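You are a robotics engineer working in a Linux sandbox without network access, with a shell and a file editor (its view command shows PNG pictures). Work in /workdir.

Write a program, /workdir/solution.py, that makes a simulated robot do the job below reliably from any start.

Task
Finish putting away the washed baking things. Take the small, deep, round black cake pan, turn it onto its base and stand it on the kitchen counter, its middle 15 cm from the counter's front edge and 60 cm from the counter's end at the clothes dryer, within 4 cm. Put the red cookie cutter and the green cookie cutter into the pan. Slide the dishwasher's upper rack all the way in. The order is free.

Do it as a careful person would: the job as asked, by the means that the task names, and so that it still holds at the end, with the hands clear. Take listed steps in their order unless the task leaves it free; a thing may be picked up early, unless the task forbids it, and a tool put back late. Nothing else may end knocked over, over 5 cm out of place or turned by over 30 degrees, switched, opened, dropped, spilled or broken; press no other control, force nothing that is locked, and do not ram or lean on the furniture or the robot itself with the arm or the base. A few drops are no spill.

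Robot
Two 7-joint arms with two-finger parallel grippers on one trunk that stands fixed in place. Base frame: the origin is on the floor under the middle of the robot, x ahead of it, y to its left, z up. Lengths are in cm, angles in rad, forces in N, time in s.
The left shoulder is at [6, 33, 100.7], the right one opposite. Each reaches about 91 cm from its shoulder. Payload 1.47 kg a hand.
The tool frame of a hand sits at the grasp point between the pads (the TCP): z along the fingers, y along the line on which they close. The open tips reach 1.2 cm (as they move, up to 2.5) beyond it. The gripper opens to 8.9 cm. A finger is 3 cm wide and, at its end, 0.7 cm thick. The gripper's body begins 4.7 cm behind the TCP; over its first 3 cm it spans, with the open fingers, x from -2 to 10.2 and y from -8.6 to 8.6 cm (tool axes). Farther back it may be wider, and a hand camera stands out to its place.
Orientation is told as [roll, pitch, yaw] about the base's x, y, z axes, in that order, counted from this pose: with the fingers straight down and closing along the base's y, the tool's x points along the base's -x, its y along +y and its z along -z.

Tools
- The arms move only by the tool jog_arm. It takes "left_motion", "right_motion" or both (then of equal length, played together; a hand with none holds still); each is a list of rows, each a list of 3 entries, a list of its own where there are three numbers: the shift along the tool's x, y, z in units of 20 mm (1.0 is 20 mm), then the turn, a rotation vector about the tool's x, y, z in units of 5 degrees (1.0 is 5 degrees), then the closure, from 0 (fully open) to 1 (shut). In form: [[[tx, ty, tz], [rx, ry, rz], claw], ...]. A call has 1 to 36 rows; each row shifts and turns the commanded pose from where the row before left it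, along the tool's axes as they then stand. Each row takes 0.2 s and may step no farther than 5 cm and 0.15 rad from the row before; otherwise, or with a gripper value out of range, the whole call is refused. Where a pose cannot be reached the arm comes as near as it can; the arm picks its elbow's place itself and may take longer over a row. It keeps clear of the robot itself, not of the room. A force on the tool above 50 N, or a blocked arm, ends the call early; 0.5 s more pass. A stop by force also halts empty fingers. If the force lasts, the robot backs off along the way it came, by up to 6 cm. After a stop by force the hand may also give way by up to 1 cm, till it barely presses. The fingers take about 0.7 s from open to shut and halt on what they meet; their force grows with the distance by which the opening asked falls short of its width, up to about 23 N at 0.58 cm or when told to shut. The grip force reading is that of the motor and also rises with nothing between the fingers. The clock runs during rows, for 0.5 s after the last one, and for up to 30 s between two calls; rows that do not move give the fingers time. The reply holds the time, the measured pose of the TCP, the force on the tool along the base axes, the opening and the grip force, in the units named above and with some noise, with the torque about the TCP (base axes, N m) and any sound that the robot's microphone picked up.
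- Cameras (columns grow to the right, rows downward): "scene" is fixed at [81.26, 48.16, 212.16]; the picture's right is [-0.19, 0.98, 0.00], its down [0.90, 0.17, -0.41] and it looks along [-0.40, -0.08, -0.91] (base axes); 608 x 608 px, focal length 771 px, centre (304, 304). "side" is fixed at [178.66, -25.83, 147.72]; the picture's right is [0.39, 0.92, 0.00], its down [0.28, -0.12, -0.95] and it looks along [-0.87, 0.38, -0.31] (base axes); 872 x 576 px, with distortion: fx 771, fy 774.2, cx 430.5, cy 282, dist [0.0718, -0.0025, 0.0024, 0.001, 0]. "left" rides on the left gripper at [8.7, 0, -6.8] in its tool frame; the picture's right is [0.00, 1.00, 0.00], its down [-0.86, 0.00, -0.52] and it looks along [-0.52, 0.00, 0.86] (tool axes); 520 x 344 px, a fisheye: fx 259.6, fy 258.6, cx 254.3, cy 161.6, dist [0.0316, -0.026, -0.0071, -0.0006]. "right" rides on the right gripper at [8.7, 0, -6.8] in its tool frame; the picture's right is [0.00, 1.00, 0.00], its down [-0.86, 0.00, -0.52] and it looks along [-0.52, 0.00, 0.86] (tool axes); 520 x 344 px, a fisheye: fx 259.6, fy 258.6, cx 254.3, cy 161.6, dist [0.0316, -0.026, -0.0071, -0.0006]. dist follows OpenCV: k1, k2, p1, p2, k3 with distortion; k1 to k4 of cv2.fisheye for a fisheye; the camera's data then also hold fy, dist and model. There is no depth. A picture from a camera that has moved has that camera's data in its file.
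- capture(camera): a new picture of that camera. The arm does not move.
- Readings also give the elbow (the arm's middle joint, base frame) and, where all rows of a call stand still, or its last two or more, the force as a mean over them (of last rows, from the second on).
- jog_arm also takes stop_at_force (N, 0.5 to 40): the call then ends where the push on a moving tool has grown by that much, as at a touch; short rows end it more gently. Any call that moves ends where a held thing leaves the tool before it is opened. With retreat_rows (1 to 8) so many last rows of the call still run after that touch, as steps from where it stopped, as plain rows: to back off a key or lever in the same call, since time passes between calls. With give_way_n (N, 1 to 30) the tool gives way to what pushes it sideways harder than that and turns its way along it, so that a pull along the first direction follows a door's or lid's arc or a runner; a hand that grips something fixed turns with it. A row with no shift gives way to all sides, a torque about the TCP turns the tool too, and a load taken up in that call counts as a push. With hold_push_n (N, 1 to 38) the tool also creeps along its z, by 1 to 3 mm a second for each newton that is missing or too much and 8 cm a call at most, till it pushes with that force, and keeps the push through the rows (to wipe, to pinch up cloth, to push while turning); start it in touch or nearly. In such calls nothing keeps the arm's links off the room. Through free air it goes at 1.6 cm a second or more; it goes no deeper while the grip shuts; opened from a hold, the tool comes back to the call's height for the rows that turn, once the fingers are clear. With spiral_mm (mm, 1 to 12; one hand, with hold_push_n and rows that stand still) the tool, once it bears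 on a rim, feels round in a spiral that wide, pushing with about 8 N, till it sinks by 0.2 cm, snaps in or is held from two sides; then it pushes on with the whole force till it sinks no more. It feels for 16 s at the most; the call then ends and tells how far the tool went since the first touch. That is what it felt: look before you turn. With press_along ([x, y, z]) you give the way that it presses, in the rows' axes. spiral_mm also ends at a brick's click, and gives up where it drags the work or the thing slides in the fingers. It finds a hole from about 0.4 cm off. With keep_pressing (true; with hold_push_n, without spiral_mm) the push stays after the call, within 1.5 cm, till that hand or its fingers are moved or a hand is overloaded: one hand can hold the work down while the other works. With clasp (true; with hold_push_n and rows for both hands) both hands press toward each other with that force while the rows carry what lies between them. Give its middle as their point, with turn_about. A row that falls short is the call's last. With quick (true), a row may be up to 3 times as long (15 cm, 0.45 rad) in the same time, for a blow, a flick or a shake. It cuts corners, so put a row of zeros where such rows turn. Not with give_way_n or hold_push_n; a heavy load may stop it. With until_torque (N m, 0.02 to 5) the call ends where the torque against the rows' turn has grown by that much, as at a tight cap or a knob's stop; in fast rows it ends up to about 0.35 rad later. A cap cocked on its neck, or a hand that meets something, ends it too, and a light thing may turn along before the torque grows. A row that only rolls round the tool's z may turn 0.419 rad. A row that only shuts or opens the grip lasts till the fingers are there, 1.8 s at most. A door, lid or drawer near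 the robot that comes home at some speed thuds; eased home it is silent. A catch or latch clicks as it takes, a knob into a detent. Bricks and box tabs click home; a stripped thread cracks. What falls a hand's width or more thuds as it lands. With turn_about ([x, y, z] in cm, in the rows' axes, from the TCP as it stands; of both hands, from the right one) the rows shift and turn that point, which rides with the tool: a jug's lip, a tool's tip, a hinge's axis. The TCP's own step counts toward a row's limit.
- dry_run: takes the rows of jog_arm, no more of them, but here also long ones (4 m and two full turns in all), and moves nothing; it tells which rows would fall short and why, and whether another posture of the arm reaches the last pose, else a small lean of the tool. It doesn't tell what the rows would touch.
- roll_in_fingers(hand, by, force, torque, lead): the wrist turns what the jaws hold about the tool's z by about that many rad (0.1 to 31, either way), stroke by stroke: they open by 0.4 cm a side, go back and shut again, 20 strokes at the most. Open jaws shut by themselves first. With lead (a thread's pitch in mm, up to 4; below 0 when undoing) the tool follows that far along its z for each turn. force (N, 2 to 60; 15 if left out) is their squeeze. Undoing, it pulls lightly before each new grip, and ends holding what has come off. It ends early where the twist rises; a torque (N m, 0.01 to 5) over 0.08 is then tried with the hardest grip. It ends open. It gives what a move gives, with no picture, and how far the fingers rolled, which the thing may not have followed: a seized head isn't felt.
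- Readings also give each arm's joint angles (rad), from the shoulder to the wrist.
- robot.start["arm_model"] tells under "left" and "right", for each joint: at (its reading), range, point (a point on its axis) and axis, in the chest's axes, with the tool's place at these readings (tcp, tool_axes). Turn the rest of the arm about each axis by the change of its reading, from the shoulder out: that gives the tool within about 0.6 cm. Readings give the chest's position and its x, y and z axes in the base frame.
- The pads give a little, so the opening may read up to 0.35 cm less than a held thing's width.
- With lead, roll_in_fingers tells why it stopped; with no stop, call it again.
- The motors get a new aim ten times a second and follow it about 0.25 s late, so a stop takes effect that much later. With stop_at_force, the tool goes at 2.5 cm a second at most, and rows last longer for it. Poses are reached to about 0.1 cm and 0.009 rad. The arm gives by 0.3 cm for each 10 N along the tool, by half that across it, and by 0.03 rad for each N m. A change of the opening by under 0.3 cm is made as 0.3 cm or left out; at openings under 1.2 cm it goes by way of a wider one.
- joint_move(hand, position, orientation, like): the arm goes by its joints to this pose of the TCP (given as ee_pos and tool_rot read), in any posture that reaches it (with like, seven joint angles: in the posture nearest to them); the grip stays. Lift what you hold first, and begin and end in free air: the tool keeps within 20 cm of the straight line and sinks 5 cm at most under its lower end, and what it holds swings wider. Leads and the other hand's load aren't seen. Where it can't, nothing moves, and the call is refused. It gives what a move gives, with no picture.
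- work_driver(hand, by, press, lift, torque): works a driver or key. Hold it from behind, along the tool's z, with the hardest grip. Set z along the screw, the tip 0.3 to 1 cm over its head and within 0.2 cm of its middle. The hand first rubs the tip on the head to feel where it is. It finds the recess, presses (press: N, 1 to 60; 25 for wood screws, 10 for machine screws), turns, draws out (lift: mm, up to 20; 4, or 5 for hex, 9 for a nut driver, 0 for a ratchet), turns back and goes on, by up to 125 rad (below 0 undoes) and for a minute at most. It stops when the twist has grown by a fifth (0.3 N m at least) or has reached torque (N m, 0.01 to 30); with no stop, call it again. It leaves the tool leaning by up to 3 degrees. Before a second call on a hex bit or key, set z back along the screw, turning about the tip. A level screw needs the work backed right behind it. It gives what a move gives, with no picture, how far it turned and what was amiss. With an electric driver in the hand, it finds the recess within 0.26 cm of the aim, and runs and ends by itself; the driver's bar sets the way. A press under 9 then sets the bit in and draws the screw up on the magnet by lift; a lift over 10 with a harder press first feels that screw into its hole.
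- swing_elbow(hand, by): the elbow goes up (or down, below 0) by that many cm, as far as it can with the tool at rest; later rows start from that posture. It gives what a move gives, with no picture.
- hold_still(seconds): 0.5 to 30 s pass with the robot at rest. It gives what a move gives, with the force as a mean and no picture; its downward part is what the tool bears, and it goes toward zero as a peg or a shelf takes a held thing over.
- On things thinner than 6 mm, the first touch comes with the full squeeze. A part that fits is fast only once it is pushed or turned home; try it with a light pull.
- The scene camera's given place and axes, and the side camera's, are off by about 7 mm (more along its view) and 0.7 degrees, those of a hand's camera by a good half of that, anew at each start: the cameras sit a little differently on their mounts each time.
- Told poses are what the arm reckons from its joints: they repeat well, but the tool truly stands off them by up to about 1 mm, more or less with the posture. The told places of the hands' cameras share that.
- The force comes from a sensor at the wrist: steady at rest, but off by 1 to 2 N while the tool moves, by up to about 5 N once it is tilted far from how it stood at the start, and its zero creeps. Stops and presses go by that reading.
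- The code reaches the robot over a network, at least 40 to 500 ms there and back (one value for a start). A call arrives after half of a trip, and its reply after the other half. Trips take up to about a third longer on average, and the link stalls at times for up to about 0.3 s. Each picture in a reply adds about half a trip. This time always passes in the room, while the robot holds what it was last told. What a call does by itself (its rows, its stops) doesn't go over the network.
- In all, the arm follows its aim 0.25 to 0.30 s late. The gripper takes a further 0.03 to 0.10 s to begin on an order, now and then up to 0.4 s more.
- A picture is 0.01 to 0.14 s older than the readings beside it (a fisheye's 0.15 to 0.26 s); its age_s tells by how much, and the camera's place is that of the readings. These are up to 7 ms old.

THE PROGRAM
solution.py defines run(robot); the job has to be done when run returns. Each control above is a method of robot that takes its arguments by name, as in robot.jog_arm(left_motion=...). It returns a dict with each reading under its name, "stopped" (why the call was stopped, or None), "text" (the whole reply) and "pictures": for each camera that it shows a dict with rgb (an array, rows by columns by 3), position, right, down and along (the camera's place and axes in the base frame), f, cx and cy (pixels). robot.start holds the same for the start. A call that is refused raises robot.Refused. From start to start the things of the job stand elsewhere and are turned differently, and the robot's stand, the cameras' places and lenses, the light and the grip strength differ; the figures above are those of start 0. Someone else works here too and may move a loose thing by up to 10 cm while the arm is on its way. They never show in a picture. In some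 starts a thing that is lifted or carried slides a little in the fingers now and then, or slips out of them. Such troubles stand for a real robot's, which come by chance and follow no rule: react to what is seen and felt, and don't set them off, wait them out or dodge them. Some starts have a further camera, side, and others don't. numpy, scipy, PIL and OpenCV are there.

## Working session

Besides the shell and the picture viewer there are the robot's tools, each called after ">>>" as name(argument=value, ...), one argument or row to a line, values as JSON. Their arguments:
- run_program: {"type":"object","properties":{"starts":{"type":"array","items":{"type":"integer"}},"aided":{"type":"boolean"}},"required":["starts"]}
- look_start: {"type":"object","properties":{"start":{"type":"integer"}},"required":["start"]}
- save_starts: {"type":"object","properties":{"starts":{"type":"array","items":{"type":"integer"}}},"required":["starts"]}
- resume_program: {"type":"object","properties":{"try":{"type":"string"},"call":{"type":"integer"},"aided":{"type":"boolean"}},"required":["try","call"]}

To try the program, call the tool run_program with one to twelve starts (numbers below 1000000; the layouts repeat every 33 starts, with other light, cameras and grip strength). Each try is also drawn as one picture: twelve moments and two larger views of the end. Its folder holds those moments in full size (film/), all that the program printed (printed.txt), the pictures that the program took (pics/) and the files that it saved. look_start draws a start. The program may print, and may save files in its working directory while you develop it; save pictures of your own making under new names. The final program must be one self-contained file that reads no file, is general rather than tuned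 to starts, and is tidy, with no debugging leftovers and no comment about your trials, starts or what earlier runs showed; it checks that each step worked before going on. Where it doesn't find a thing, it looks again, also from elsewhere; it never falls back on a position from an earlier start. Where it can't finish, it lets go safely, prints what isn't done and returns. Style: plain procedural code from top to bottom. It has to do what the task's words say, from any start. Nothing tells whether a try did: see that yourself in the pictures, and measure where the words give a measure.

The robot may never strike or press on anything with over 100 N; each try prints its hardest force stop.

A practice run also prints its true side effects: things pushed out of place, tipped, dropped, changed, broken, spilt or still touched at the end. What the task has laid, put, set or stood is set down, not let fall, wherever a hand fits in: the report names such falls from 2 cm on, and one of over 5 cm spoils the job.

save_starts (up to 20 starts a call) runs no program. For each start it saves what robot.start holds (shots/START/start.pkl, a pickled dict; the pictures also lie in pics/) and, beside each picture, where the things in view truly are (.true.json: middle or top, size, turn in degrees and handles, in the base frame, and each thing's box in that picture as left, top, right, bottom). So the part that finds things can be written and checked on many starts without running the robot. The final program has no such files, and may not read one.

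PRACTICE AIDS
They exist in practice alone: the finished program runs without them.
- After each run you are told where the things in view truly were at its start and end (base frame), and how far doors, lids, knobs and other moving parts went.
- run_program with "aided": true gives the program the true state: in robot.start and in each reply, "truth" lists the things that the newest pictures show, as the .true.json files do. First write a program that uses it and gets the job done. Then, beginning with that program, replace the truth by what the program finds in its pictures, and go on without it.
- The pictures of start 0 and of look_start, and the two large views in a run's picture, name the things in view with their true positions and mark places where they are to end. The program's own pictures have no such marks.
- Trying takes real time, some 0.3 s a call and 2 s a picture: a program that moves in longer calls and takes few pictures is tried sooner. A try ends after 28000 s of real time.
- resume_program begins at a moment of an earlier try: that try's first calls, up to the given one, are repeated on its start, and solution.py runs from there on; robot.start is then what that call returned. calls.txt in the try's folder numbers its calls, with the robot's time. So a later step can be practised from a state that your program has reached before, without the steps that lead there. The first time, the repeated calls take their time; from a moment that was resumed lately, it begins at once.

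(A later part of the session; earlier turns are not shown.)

```bash
cd /workdir && cat src/10_head.py src/20_geom.py src/30_kin.py
```

```text
"""Stands the cake pan on the counter, puts both cookie cutters into it and slides the rack in.

Lengths are in cm. Places are told in the room's frame: its origin lies on the floor under the
counter's front edge, in front of the pan's goal; x runs along the counter away from the dryer,
y into the counter and z up. A pose is a pair (position, matrix with the axes as its columns).
The pan is a pair too: its middle, and its axis, which points out of its opening.
"""
import cv2
import numpy as np
from scipy.ndimage import map_coordinates
from scipy.spatial.transform import Rotation

# The job
GOAL = np.array([0.0, 15.0])
GOAL_FROM_END = 60.0
COLOURS = ("red", "green")
LOOKOUTS = ((5, 12), (25, 6), (10, 22), (-12, 5))   # places on the counter over which a hand looks for a lost thing
MOST_STEPS, MOST_FAILURES = 45, 5

# Sizes of the things and of the furniture
COUNTER_Z, COUNTER_THICKNESS, COUNTER_BEVEL = 91.0, 4.0, 0.8
PAN_RIM, PAN_BASE, PAN_DEPTH = 7.7, 7.35, 4.2
CUTTER_WIDTH, CUTTER_REACH, CUTTER_HEIGHT = 4.8, 3.4, 1.2
STAR_TIPS, STAR_RADII = {"red": 5, "green": 6}, (2.8, 1.87)
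RACK_SIDES, RACK_FLOOR, RACK_TOP = (12.5, 64.5), 65.6, 76.0
RACK_OUT, RACK_SHUT = -28.0, 9.0    # its front at the two ends of its runners

# What the arms keep clear of, as boxes (x from, to, y from, to, z from, to)
FURNITURE = [
    (-60, 200, 0, 70, 87, 91),      # counter top
    (-60, 10, -1, 70, 0, 87),       # drawers
    (67, 200, -1, 70, 0, 87),       # cupboards
    (-140, -61, -14, 70, 0, 94),    # dryer
    (-140, -60, 10, 70, 94, 125),   # things on the dryer
    (-70, 75, 27, 70, 131, 220),    # wall cupboards
    (-39, 3, 28, 70, 122, 131),     # radio
    (-30, -19, 11, 21, 91, 113),    # shaker
    (-60, -30, 11, 70, 91, 116),    # tub and bottles
    (0, 32, 37, 70, 91, 123),       # heater
    (32, 48, 8.5, 40, 91, 93.5),    # brewer: tray
    (32, 48, 20, 40, 91, 118),      # brewer: column
    (32, 48, 6.5, 40, 108, 119),    # brewer: head
    (48, 200, 30, 70, 91, 125),     # pizza pan
    (70, 200, 2, 70, 91, 115),      # basket and bowl
    (8, 69, -62, 5, 0, 55),         # dishwasher door and lower rack
]
RACK = [(*RACK_SIDES, RACK_OUT, 60, 63, 68), (*RACK_SIDES, RACK_OUT, RACK_OUT + 2, 63, RACK_TOP + 0.3),
        *[(side - 0.5, side + 0.5, RACK_OUT, 60, 63, RACK_TOP + 0.3) for side in RACK_SIDES]]

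# The robot
HANDS = ("left", "right")
BEAM = (-14, 15, -48, 48, 68, 74)       # the beam that carries the arms, in the base frame
MAST = (-9, -9, 0, 0, 0, 220, 3)
FULL_GAP, CUTTER_GAP, RIM_GAP = 8.9, 8.4, 3.4
ELBOW_STRAIGHT = 0.5
X, Y, Z = np.eye(3)
TOOL_DOWN = np.diag([-1.0, 1.0, -1.0])
CAMERA = np.array([8.66, 0.0, -6.82])   # a hand's camera and its right, down and along, in the tool's frame
CAMERA_AXES = np.array([[0, -0.856, -0.517], [1, 0, 0], [0, -0.517, 0.856]])
SIGHT = np.array([-0.29, 0, 0.957])     # the middle of the view that the fingers leave free

state = {}


class Trouble(Exception):
    """A step that did not work and may be tried again."""


# ---------------------------------------------------------------- geometry

def unit(v):
    return np.asarray(v, float) / np.linalg.norm(v)


def turn(axis, degrees):
    return Rotation.from_rotvec(unit(axis) * np.radians(degrees)).as_matrix()


def frame(z, x):
    """Axes with this z and with their x as near as can be to the given one."""
    z = unit(z)
    x = unit(x - z * (x @ z))
    return np.column_stack([x, np.cross(z, x), z])


def upright(yaw, lean):
    """Tool axes with the fingers down, turned about the vertical and leant about their closing line."""
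    return turn(Z, yaw) @ TOOL_DOWN @ turn(Y, lean)


def circle(count):
    angles = np.linspace(0, 2 * np.pi, count, endpoint=False)
    return np.column_stack([np.cos(angles), np.sin(angles)])


def grid(xs, ys, z):
    return np.stack(np.meshgrid(xs, ys, [z], indexing="ij"), -1)[:, :, 0]


def box_distance(points, box):
    """The points' distances from a box. A seventh number widens the box by that radius on its four sides."""
    x, y, z = np.moveaxis(np.maximum(0, np.maximum(box[0:6:2] - points, points - box[1:6:2])), -1, 0)
    return np.hypot(np.maximum(0, np.hypot(x, y) - sum(box[6:])), z)


def on_counter(xy, height=0.0):
    return np.array([xy[0], xy[1], COUNTER_Z + height])


def shifted(pose, by):
    return pose[0] + by, pose[1]


def to_room(points):
    return (np.asarray(points, float) - state["origin"]) @ state["axes"]


def to_base(points):
    return state["origin"] + np.asarray(points, float) @ state["axes"].T


def move_room(origin, heading):
    """Puts the room's frame at this point and heading (degrees), both told in the frame so far."""
    state["origin"] = to_base([origin[0], origin[1], 0])
    state["axes"] = state["axes"] @ turn(Z, heading)


def tool_pose(hand):
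    reading = state["reading"]
    axes = Rotation.from_euler("xyz", reading[hand + "_tool_rot"]).as_matrix() @ TOOL_DOWN
    return to_room(reading[hand + "_ee_pos"]), state["axes"].T @ axes


def other(hand):
    return HANDS[hand == "left"]


def joints(hand):
    return np.array([state["reading"][hand + "_joint angles"]], float)


def gap(hand):
    return state["reading"][hand + "_grip_width"]


def tip_length(opening):
    """How far the finger tips reach beyond the TCP: they swing on links 5.5 cm long."""
    return np.sqrt(5.5 ** 2 - (opening / 2 - 0.9) ** 2) - 3.0


# ---------------------------------------------------------------- model of the arms

def chain(hand, q):
    """For each row of joint angles: the joints' points and axes, and the tool's place and axes."""
    model, chest = state["arms"][hand], state["reading"]["chest position"]
    rot = np.tile(state["axes"].T @ np.transpose(state["reading"]["chest axes"]), (len(q), 1, 1))
    shift = to_room(chest)
    points, axes = [], []
    for j in range(7):
        points.append(rot @ model["point"][j] + shift)
        axes.append(rot @ model["axis"][j])
        rot = rot @ Rotation.from_rotvec(np.outer(q[:, j] - model["at"][j], model["axis"][j])).as_matrix()
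        shift = points[-1] - rot @ model["point"][j]
    return np.stack(points, 1), np.stack(axes, 1), rot @ model["tcp"] + shift, rot @ model["tool_axes"].T


def solve(hand, q, position, axes, rounds):
    """Moves the joints toward the poses by least steps, as the robot does. Gives angles and misses."""
    low, high = state["arms"][hand]["range"].T
    for _ in range(rounds):
        points, spins, tcp, tool = chain(hand, q)
        twist = Rotation.from_matrix(axes @ tool.transpose(0, 2, 1)).as_rotvec()
        error = np.concatenate([position - tcp, 20 * twist], 1)
        rates = np.concatenate([np.cross(spins, tcp[:, None] - points), 20 * spins], 2)
        step = (rates @ np.linalg.solve(rates.transpose(0, 2, 1) @ rates + np.eye(6), error[..., None]))[..., 0]
        step *= np.minimum(1, 0.4 / (np.abs(step).max(1, keepdims=True) + 1e-9))
        q = np.clip(q + step, low, high)
    return q, np.linalg.norm(error, axis=1)


def arm_balls(hand, q, opening):
    """Centres and radii of balls that cover the arm: 3 on the upper arm, then elbow, forearm and hand."""
    points, spins, tcp, tool = chain(hand, q)
    shoulder, elbow, wrist = points[:, 1], points[:, 3], points[:, 5]
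    back = spins[:, 4] * np.sum((elbow - wrist) * spins[:, 4], 1, keepdims=True)
    balls = [(shoulder + (elbow - shoulder) * share, 8.0) for share in (0.0, 0.33, 0.67)]
    for side in (-1, 1):
        balls += [(elbow + side * 6 * spins[:, 3], 7.0), (wrist + 0.85 * back + side * 5 * spins[:, 3], 7.0)]
    balls += [(wrist + 0.65 * back, 6.5), (wrist + 0.45 * back, 5.5)]
    for side in (-1, 1):
        balls += [(wrist + 0.24 * back + side * 3.5 * spins[:, 5], 4.5), (wrist + side * 4.7 * spins[:, 5], 4.8)]
    half = opening / 2
    gripper = [(0, 0, -24.5, 5.0), (0, 0, -20, 4.5), (0, 0, -16, 4.5), (0, 0, -12, 4.6),
               (8.7, 0, -7.5, 2.3), (5.5, 0, -10.5, 1.5), (-4, 0, -9.5, 2.5)]
    for side in (-1, 1):
        gripper += [(0, side * 2.6, -7.8, 3.2), (0, side * (2.6 + half), -4.6, 1.7), (0, side * (1.0 + half), -2, 1.5)]
    balls += [(tcp + tool @ np.array(ball[:3], float), ball[3]) for ball in gripper]
    return np.stack([centre for centre, _ in balls], 1), np.array([radius for _, radius in balls])


def clearance(hand, q, opening, boxes, other_q):
    """For each row of joint angles, the arm's least distance from the boxes and from the robot itself."""
    centres, radii = arm_balls(hand, q, opening)
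    own = to_base(centres)
    others, other_radii = arm_balls(other(hand), other_q, FULL_GAP)
    free = np.min([box_distance(centres, box) for box in boxes] + [box_distance(own, BEAM), box_distance(own, MAST)], 0)
    free = np.minimum(free, (np.linalg.norm(centres[:, :, None] - others[0], axis=-1) - other_radii).min(2) - 2)
    root = np.concatenate([centres[:, :1] - np.outer([8, 16, 24], Z), centres[:, :3]], 1)
    folded = np.linalg.norm(centres[:, 10:, None] - root[:, None], axis=-1).min(2) - 7.5
    free[:, 10:] = np.minimum(free[:, 10:], folded)
    return (free - radii)[:, 1:].min(1)


def postures(hand):
    """The arm's joint angles as they are, and others with the elbow high, to search from."""
    side = 1 if hand == "left" else -1
    others = [[base, -0.2, swing, 1.7, wrist, bend, roll]
              for base, swing in ((-0.7 * side, 0.2 * side), (0.7 * side, -0.2 * side))
              for wrist, bend in ((0, 1.4), (-1.6, 0.9), (1.6, 0.9), (0, -0.6)) for roll in (-2.0, 0.0, 2.0)]
    return np.concatenate([joints(hand), others])


def plan(hands, options, opening, boxes, from_here=False):
    """Rates options (cost, poses to pass in straight lines, choice) by reach and clearance.

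    Gives those that work as (cost, hand, joint angles at the first pose, poses, choice), the best first.
    With from_here the way begins at the arm's present posture. The other arm is taken to be at rest.
    """
    rated = []
    for hand in hands if options else ():
        ways = [[tool_pose(hand)] * from_here + list(poses) for _, poses, _ in options]
        seeds = joints(hand) if from_here else postures(hand)
        which = np.repeat(np.arange(len(options)), len(seeds))
        places = np.array([[pose[0] for pose in way] for way in ways])[which]
        axes = np.array([[pose[1] for pose in way] for way in ways])[which]
        q, miss = solve(hand, np.tile(seeds, (len(options), 1)), places[:, 0], axes[:, 0], 25)
        first, least, slack = q, np.full(len(q), 99.0), np.full(len(q), 99.0)
        low, high = state["arms"][hand]["range"].T
        low = np.where(np.arange(7) == 3, ELBOW_STRAIGHT, low)
        steps = [(0, 0.0)] * (not from_here)
        for leg in range(1, places.shape[1]):
            length = np.linalg.norm(places[:, leg] - places[:, leg - 1], axis=1).max()
            angle = Rotation.from_matrix(axes[:, leg] @ axes[:, leg - 1].transpose(0, 2, 1)).magnitude().max()
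            count = int(max(length / 3, angle / 0.15)) + 1
            steps += [(leg, left / count) for left in range(count - 1, -1, -1)]
        for leg, left in steps:
            twist = Rotation.from_matrix(axes[:, leg - 1] @ axes[:, leg].transpose(0, 2, 1)).as_rotvec()
            before = q
            q, miss = solve(hand, q, places[:, leg] + left * (places[:, leg - 1] - places[:, leg]),
                            Rotation.from_rotvec(left * twist).as_matrix() @ axes[:, leg], 4)
            least = np.minimum(least, clearance(hand, q, opening, boxes, state["rest"][other(hand)]))
            slack = np.minimum(slack, np.minimum(q - low, high - q).min(1))
            keep = (miss < 0.2) & (least > 0.7) & (slack > 0.03) & (np.abs(q - before).max(1) < 0.6)
            q, first, least, slack, which, places, axes = (a[keep] for a in (q, first, least, slack, which, places, axes))
            if not len(q):
                break
        if len(q):
            elbow = chain(hand, first)[0][:, 3, 2] - state["reading"]["chest position"][2]
            costs = (np.maximum(0, 4 - least) + 8 * np.maximum(0, 0.35 - slack) + 0.1 * np.maximum(0, 10 - elbow)
                     + 0.15 * np.abs(first - joints(hand)).sum(1))
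            rated += [(options[k][0] + cost, hand, start, *options[k][1:]) for k, cost, start in zip(which, costs, first)]
    return sorted(rated, key=lambda entry: entry[0])


def route(hand, target, boxes, attempt):
    """Joint angles to pass on a clear way to the target angles, or None. Later attempts give detours."""
    here, opening = joints(hand)[0], gap(hand)
    low, high = state["arms"][hand]["range"].T
    ends = clearance(hand, np.array([here, target]), opening, boxes, joints(other(hand)))
    random = np.random.default_rng(attempt)
    for spread, count in ((0.0, 1), (0.3, 100), (0.7, 200), (1.2, 200))[attempt:]:
        stops = np.linspace(here, target, 4) + np.zeros((count, 1, 1))
        stops[:, 1:3] += spread * (random.normal(size=(count, 1, 7)) + 0.3 * random.normal(size=(count, 2, 7)))
        stops[:, 1:3] = np.clip(stops[:, 1:3], low + 0.05, high - 0.05)
        lengths = np.linalg.norm(np.diff(stops, axis=1), axis=2)
        dense = np.linspace(stops[:, :-1], stops[:, 1:], int(lengths.max() / 0.15) + 3, axis=2).reshape(count, -1, 7)
        free = clearance(hand, dense.reshape(-1, 7), opening, boxes, joints(other(hand))).reshape(count, -1)
        need = np.minimum(ends[0] - 0.3 + 4 * np.linalg.norm(dense - here, axis=2),
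                          ends[1] - 0.3 + 4 * np.linalg.norm(dense - target, axis=2))
        clear = (free > np.minimum(need, 4.0)).all(1)
        if clear.any():
            best = stops[clear][lengths[clear].sum(1).argmin()]
            return best[1:] if spread else best[-1:]
    return None
```

```bash
cd /workdir && cat src/40_move.py
```

```text
# ---------------------------------------------------------------- moving

def room_boxes():
    """The furniture and the rack; while the counter's end is unknown, each may be anywhere along the counter."""
    if not state["end_found"]:
        return [(-300, 300, *box[2:]) for box in FURNITURE + RACK]
    return FURNITURE + ([] if state["rack_shut"] else RACK)


def pan_boxes():
    """The pan or, while its place is unknown, the room that it may take up on the counter and in the rack."""
    if state["pan"] is None:
        return [(-18, 31, 0, 37, COUNTER_Z, COUNTER_Z + PAN_DEPTH), (*RACK_SIDES, RACK_OUT, 0, 63, RACK_FLOOR + 2 * PAN_RIM)]
    centre, axis = state["pan"]
    flat = abs(axis[2]) > 0.99
    half = PAN_RIM * np.sqrt(np.maximum(0, 1 - axis ** 2)) * (not flat) + PAN_DEPTH / 2 * np.abs(axis)
    return [(*np.column_stack([centre - half, centre + half]).ravel(), PAN_RIM * flat)]


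def cutter_boxes(but=None):
    return [(x, x, y, y, COUNTER_Z, COUNTER_Z + CUTTER_HEIGHT, CUTTER_REACH)
            for colour, (x, y) in state["cutters"].items() if colour != but]


def rows_through(hand, poses, opening, pace):
    """Rows for straight lines from the tool's pose through the poses, in steps of up to pace cm."""
    place, axes = tool_pose(hand)
    closure = float(np.clip(1 - opening / FULL_GAP, 0, 1))
    rows = []
    for next_place, next_axes in poses:
        twist = Rotation.from_matrix(axes.T @ next_axes).as_rotvec()
        count = int(max(np.linalg.norm(next_place - place) / pace, np.linalg.norm(twist) / min(0.05 * pace, 0.14))) + 1
        for _ in range(count):
            rows.append([(axes.T @ (next_place - place) / count / 2).tolist(), (np.degrees(twist) / count / 5).tolist(), closure])
            axes = axes @ Rotation.from_rotvec(twist / count).as_matrix()
        place = next_place
    return rows


def jog(hand, rows, **limits):
    """Plays the rows. Gives the reason if they were stopped early."""
    for first in range(0, len(rows), 36):
        state["reading"] = state["robot"].jog_arm(**{hand + "_motion": rows[first:first + 36]}, **limits)
        debug('jog', hand, len(rows), limits)
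        if state["reading"]["stopped"]:
            return state["reading"]["stopped"]
    return None


def glide(hand, poses, pace=3.0, **limits):
    """Moves through the poses with the grip as it is, and checks that the tool arrives."""
    stopped = jog(hand, rows_through(hand, poses, state["opening"][hand], pace), **limits)
    if stopped:
        raise Trouble(f"the {hand} arm was stopped: {stopped}")
    if np.linalg.norm(tool_pose(hand)[0] - poses[-1][0]) > 1.0:
        raise Trouble(f"the {hand} hand fell short")


def touch(hand, pose, force, pace=0.4):
    """Moves toward the pose until the tool meets something. Tells whether it did."""
    return bool(jog(hand, rows_through(hand, [pose], state["opening"][hand], pace), stop_at_force=force))


def grip(hand, opening):
    state["opening"][hand] = opening
    closure = float(np.clip(1 - opening / FULL_GAP, 0, 1))
    jog(hand, [[[0, 0, 0], [0, 0, 0], closure]] * 2)


def swing(hand, stops):
    """Takes the arm through these joint angles in short hops. Tells whether the robot accepted them all."""
    for stop in stops:
        here = joints(hand)[0]
        hops = np.linspace(here, stop, int(np.abs(stop - here).max() / 0.7) + 2)[1:]
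        _, _, places, axes = chain(hand, hops)
        for q, place, tool in zip(hops, places, axes):
            angles = Rotation.from_matrix(state["axes"] @ tool @ TOOL_DOWN).as_euler("xyz")
            try:
                state["reading"] = state["robot"].joint_move(
                    hand=hand, position=to_base(place).tolist(), orientation=angles.tolist(), like=q.tolist())
            except state["robot"].Refused:
                debug('refused', hand, joints(hand).round(2), q.round(2))
                return False
            debug('swing', hand, q.round(2), (joints(hand)[0] - q).round(2))
            if state["reading"]["stopped"]:
                raise Trouble(f"the {hand} arm was stopped: {state['reading']['stopped']}")
    return True


def travel(hand, target):
    """Takes an empty hand's arm to these joint angles on a clear way. Tells whether it got there."""
    for attempt in range(3):
        stops = route(hand, target, room_boxes() + pan_boxes(), attempt)
        if stops is None:
            return False
        if swing(hand, stops):
            return True
    return False


def choose_rest(hand):
    """Finds a posture in which the arm is high and out of the way, at its own side of the robot."""
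    side = 1 if hand == "left" else -1
    shoulder = chain(hand, joints(hand))[0][0, 1]
    options = []
    for outward in (0, 20, 40, 60):
        away = state["axes"].T @ turn(Z, side * outward) @ X
        options.append((-outward / 20, [(shoulder + 30 * away + 22 * Z, frame(-Z, turn(Z, side * 90) @ away))], None))
    for _, _, q, _, _ in plan([hand], options, FULL_GAP, room_boxes())[:1]:
        state["rest"][hand] = q[None]


def park(hand):
    if np.abs(joints(hand) - state["rest"][hand]).max() > 0.2 and not travel(hand, state["rest"][hand][0]):
        raise Trouble(f"the {hand} arm has no clear way to its resting place")


def go_to_best(options, opening, boxes, purpose):
    """Takes an empty hand to the first pose of the best option. Gives the hand and the option's choice."""
    tried = []
    for cost, hand, start, poses, choice in plan(HANDS, options, opening, boxes):
        if len(tried) < 8 and all(np.abs(start - earlier).max() > 0.25 for earlier in tried):
            tried.append(start)
            park(other(hand))
            debug('plan', purpose, hand, round(cost, 2), len(tried), poses[0][0].round(1), poses[0][1][:, 2].round(2), poses[0][1][:, 0].round(2), None if 'rack' in purpose else choice)
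            if travel(hand, start):
                grip(hand, opening)
                return hand, choice
    raise Trouble(f"no arm has a clear way to {purpose}")
```

```bash
cd /workdir && cat src/50_see.py
```

```text
# ---------------------------------------------------------------- seeing

def camera_axes(picture):
    return state["axes"].T @ np.column_stack([picture["right"], picture["down"], picture["along"]])


def prepared(picture, camera):
    """The picture with its log colours, the camera's true place and a mask of where no gripper shows."""
    height, width = picture["rgb"].shape[:2]
    picture = dict(picture, camera=camera, clear=np.ones((height, width), bool),
                   log=np.log(picture["rgb"].astype(np.float32) + 8))
    if camera in HANDS:
        if camera not in state["mounts"] and gap(camera) > 3:
            measure_mount(picture, camera)
        error = state["axes"] @ camera_axes(picture) @ state["mounts"].get(camera, np.zeros(3))
        down, across = np.mgrid[:height, :width] - np.array([picture["cy"], picture["cx"]])[:, None, None]
        beside = np.maximum(0, np.abs(across) - 35 - 11 * gap(camera))
        clear = (down < np.minimum(25 + 1.2 * beside, 100)) & (np.hypot(down, across) < 1.06 * picture["f"])
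        picture.update(position=picture["position"] + error, clear=clear)
    return picture


def look(camera):
    return prepared(state["robot"].capture(camera=camera)["pictures"][camera], camera)


def measure_mount(picture, hand):
    """Notes how far a hand's camera sits off its told place, from where the fingers' two screws show."""
    axes = camera_axes(picture) @ CAMERA_AXES.T
    screw = np.array([1.5, gap(hand) / 2 + 1.0, tip_length(gap(hand)) - 4.62]) - CAMERA
    span = np.arange(-1.6, 1.6, 0.04)
    window, ring = grid(span, span, 0).reshape(-1, 3)[:, [2, 0, 1]], np.column_stack([np.zeros(16), circle(16)])
    seen = []
    for side in (-1, 1):
        spots = screw * [1, side, 1] + window
        head, groove, wide_groove, link = (
            sample(picture, brightness(picture), to_room(picture["position"]) + (spots[:, None] + radius * ring) @ axes.T)
            for radius in (0.2, 0.33, 0.39, 0.52))
        scores = np.nansum(np.clip(np.minimum(head, link) - np.minimum(groove, wide_groove), -0.2, 0.2), 1) / len(ring)
        state.setdefault('dbg2', []).append(round(float(scores.max()), 2))
        if scores.max() > 0.12:
            seen.append(spots[scores.argmax()])
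    if len(seen) == 2 and abs(seen[0][2] - seen[1][2]) < 0.2:
        scale = (seen[1][1] - seen[0][1]) / (2 * screw[1])
        state["mounts"][hand] = (screw * [1, 0, 1] - np.mean(seen, 0) / scale) @ CAMERA_AXES


def pixels_of(picture, points):
    """Rows and columns at which points of the room show."""
    x, y, z = np.moveaxis((points - to_room(picture["position"])) @ camera_axes(picture), -1, 0)
    if picture.get("model") == "fisheye":
        radius = np.hypot(x, y) + 1e-9
        angle = np.arctan2(radius, z)
        scale = angle * np.polyval([*picture["dist"][::-1], 1], np.minimum(angle, 1.3) ** 2) / radius
    else:
        scale = 1 / np.maximum(z, 1e-3)
    return np.stack([picture["cy"] + picture.get("fy", picture["f"]) * y * scale, picture["cx"] + picture["f"] * x * scale])


def sample(picture, layer, points):
    """A layer's values where these points show, and NaN where they are out of view."""
    return map_coordinates(np.where(picture["clear"], layer, np.nan), pixels_of(picture, points), order=1, cval=np.nan)


def brightness(picture):
    return cv2.GaussianBlur(picture["log"].mean(2), (0, 0), 0.7)


def edge_scores(picture, headings, distances):
    """For lines at these headings and distances from the origin: how clearly the dark counter begins there."""
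    span = np.arange(-150, 150, 0.4)
    top_view = sample(picture, brightness(picture), grid(span, span, COUNTER_Z)).astype(np.float32)
    camera = to_room(picture["position"])
    shrink = (camera[2] - COUNTER_Z) / (camera[2] - COUNTER_Z + COUNTER_THICKNESS)
    scores = []
    for heading in headings:
        axes = turn(Z, heading)
        foot = (camera @ axes)[1]
        # From in front, the dark begins at the top's lower edge.
        lines = np.minimum(distances, foot + (distances - foot) * shrink)
        strips = []
        for across in (-0.3, 0.2, 1.2, 2.2, 4.2, 6.2):
            cells = ((grid(np.arange(-110, 110, 2.5), lines + across, 0) @ axes.T - span[0]) / 0.4).astype(np.float32)
            strips.append(cv2.remap(top_view, cells[..., 1], cells[..., 0], cv2.INTER_LINEAR))
        scores.append(np.nansum(np.clip(np.max(strips[:2], 0) - np.max(strips[2:], 0), -0.3, 0.4), 0))
    return np.array(scores)


def find_front_edge(pictures, headings, distances):
    """The heading (degrees) and the distance of the counter's front edge, or None."""
    scores = sum(cv2.dilate(edge_scores(picture, headings, distances), np.ones((3, 5))) for picture in pictures)
    scores = cv2.GaussianBlur(scores, (0, 0), 1.5)
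    k, j = np.unravel_index(scores.argmax(), scores.shape)
    state['dbg'] = scores
    return (headings[k], distances[j]) if scores[k, j] > 4 * len(pictures) else None


def find_counter_end(picture):
    """Where the dark counter ends, or None. Beyond its end lie the dryer's shaded side and then its bright top."""
    xs = np.arange(-130, 20, 0.25)
    seen = np.median(sample(picture, brightness(picture), grid(xs, np.arange(1.5, 7), COUNTER_Z)), 1)
    windows = np.lib.stride_tricks.sliding_window_view(seen, 52)
    dryer, counter = np.median(windows[:, :12], 1), windows[:, 20:].max(1)
    steps = np.nan_to_num(dryer - counter)
    if steps.max() < 0.4:
        return None
    best = steps.argmax()
    top_edge = np.flatnonzero(windows[best] > (dryer[best] + counter[best]) / 2)[-1]
    ends = best + top_edge + np.arange(13, 27)
    state['dbg'] = xs[best + top_edge], (seen[ends - 2] - seen[ends + 2]).round(2)
    debug('end', *state['dbg'])
    return xs[ends[np.argmax(seen[ends - 2] - seen[ends + 2])]] - COUNTER_BEVEL


def pan_edges(picture, centres, axes):
    """For each pan pose: pixels on its outline and on its floor's edge, the way to their brighter side, and which show."""
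    first = np.cross(axes, [0.1, 1.0, 0.2])
    first /= np.linalg.norm(first, axis=1, keepdims=True)
    ways = circle(40)
    radials = ways @ np.stack([first, np.cross(axes, first)], 1)
    top, bottom = (centres[:, None] + side * axes[:, None] * PAN_DEPTH / 2 for side in (1, -1))
    rim, floor = top + PAN_RIM * radials, bottom + PAN_BASE * radials
    pixels = np.moveaxis(pixels_of(picture, np.concatenate([rim, floor], 1)), 0, -1)
    middle = pixels.mean(1, keepdims=True)
    limits = ((pixels - middle) @ ways.T).max(1)[:, None] / np.maximum(ways @ ways.T, 1e-3)
    outline, outward = middle + limits.min(2)[..., None] * ways, ways[limits.argmin(2)]

    floor_edge = pixels[:, len(ways):]
    inward = floor_edge.mean(1, keepdims=True) - floor_edge
    inward /= np.linalg.norm(inward, axis=2, keepdims=True) + 1e-9
    sight = to_room(picture["position"]) - floor
    height = np.maximum(1e-3, np.sum(sight * axes[:, None], 2, keepdims=True))
    shows = np.linalg.norm(floor + sight * PAN_DEPTH / height - top, axis=2) < PAN_RIM - 0.4
    return np.concatenate([outline, floor_edge], 1), np.concatenate([outward, inward], 1), np.hstack([shows | True, shows])


def pan_scores(pictures, centres, axes, blur):
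    """How well each pan pose fits the pictures, when these are blurred by so many cm."""
    scores = 0
    for picture in pictures:
        width = max(1.5, blur * picture["f"] / np.linalg.norm(centres.mean(0) - to_room(picture["position"])))
        layer = np.where(picture["clear"], cv2.GaussianBlur(picture["log"][..., 0], (0, 0), width / 2), np.nan)
        edge, brighter, shows = pan_edges(picture, centres, axes)
        bright, dark = (map_coordinates(layer, np.moveaxis(edge + side * width * brighter, -1, 0), order=1, cval=np.nan)
                        for side in (1, -1))
        scores = scores + 2 * np.nansum(np.tanh((bright - dark) / 0.4) * shows, 1) / shows.shape[1]
    return scores / len(pictures)


def fit_pan(pictures, pan, spread, sway):
    """The pan's pose near the given one that fits the pictures best, and the score of that fit.

    The search spreads by so many cm along the room's axes, and sways the pan's axis by so many rad.
    """
    random = np.random.default_rng(0)
    guess, scale = np.concatenate(pan), np.concatenate([spread, [sway] * 3])
    mean, covariance = np.zeros(6), np.eye(6)
    for blur in np.geomspace(0.6, 0.12, 12):
        offsets = random.multivariate_normal(mean, covariance, 500)
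        centres, axes = np.split(guess + offsets * scale, 2, axis=1)
        axes /= np.linalg.norm(axes, axis=1, keepdims=True)
        scores = pan_scores(pictures, centres, axes, blur)
        best = np.argsort(0.01 * np.sum(offsets ** 2, 1) - scores)[:40]
        mean, covariance = offsets[best].mean(0), 0.3 * covariance + np.cov(offsets[best].T)
    return (centres[best].mean(0), unit(axes[best].mean(0))), scores[best].mean()


def search_pan(pictures, spots, axes):
    """The pan's pose that fits best of all these places and axes, and the score of that fit."""
    centres, axes = np.repeat(spots, len(axes), 0), np.tile(axes, (len(spots), 1))
    best = np.concatenate([pan_scores(pictures, centres[k:k + 2000], axes[k:k + 2000], 0.9)
                           for k in range(0, len(axes), 2000)]).argmax()
    if axes[best, 2] > 0.99:
        return fit_pan(pictures, (centres[best], Z), [1.2, 1.2, 0], 0)
    fits = [fit_pan(pictures, (centres[best], axes[best] * [side, side, 1]), [1.2, 1.2, 0.2], 0.1) for side in (1, -1)]
    debug('flip', [round(fit[1], 2) for fit in fits])
    return max(fits, key=lambda fit: fit[1])


def tint(picture, colour):
    """How strongly each pixel has the cutter's colour, from 0 to 1."""
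    red, green, blue = cv2.GaussianBlur(picture["log"], (0, 0), 0.7).transpose(2, 0, 1)
    if colour == "red":
        return np.clip((red - green - 0.8 * np.maximum(0, green - blue) - 0.25) / 0.25, 0, 1)
    return np.clip((green - np.maximum(red, blue) - 0.04) / 0.14, 0, 1)


def star_filter(tips, angle, step):
    """A filter that answers to the outline of a star with so many tips, turned by this angle (rad)."""
    angles = angle + np.arange(2 * tips) * np.pi / tips
    corners = 25 + np.resize(STAR_RADII, 2 * tips)[:, None] / step * np.column_stack([np.cos(angles), np.sin(angles)])
    drawn = cv2.polylines(np.ones((51, 51), np.uint8), [np.round(16 * corners).astype(np.int32)], True, 0, shift=4)
    off = step * cv2.distanceTransform(drawn, cv2.DIST_L2, 5)
    on, beside = np.exp(-(off / 0.25) ** 2), (off > 0.7) & (off < 1.7)
    return on / on.sum() - beside / beside.sum()


def spot_cutter(picture, colour):
    """The middle of the cutter, found as a star of its colour on the counter, or None."""
    step, tips = 0.2, STAR_TIPS[colour]
    points = grid(np.arange(-25, 62, step), np.arange(-5, 42, step), COUNTER_Z + 0.8)
    whole = dict(picture, clear=np.ones_like(picture["clear"]))
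    seen = np.nan_to_num(sample(whole, tint(picture, colour), points))
    scores = np.max([cv2.filter2D(seen, -1, star_filter(tips, angle, step), borderType=cv2.BORDER_CONSTANT)
                     for angle in np.linspace(0, 2 * np.pi / tips, 10, endpoint=False)], 0)
    scores = cv2.GaussianBlur(scores, (0, 0), 1.0)
    best = np.unravel_index(scores.argmax(), scores.shape)
    state['dbg'] = scores[best], seen, points[best][:2]
    debug('cutter', colour, round(float(scores[best]), 2), points[best][:2].round(1))
    return points[best][:2] if scores[best] > 0.4 else None
```

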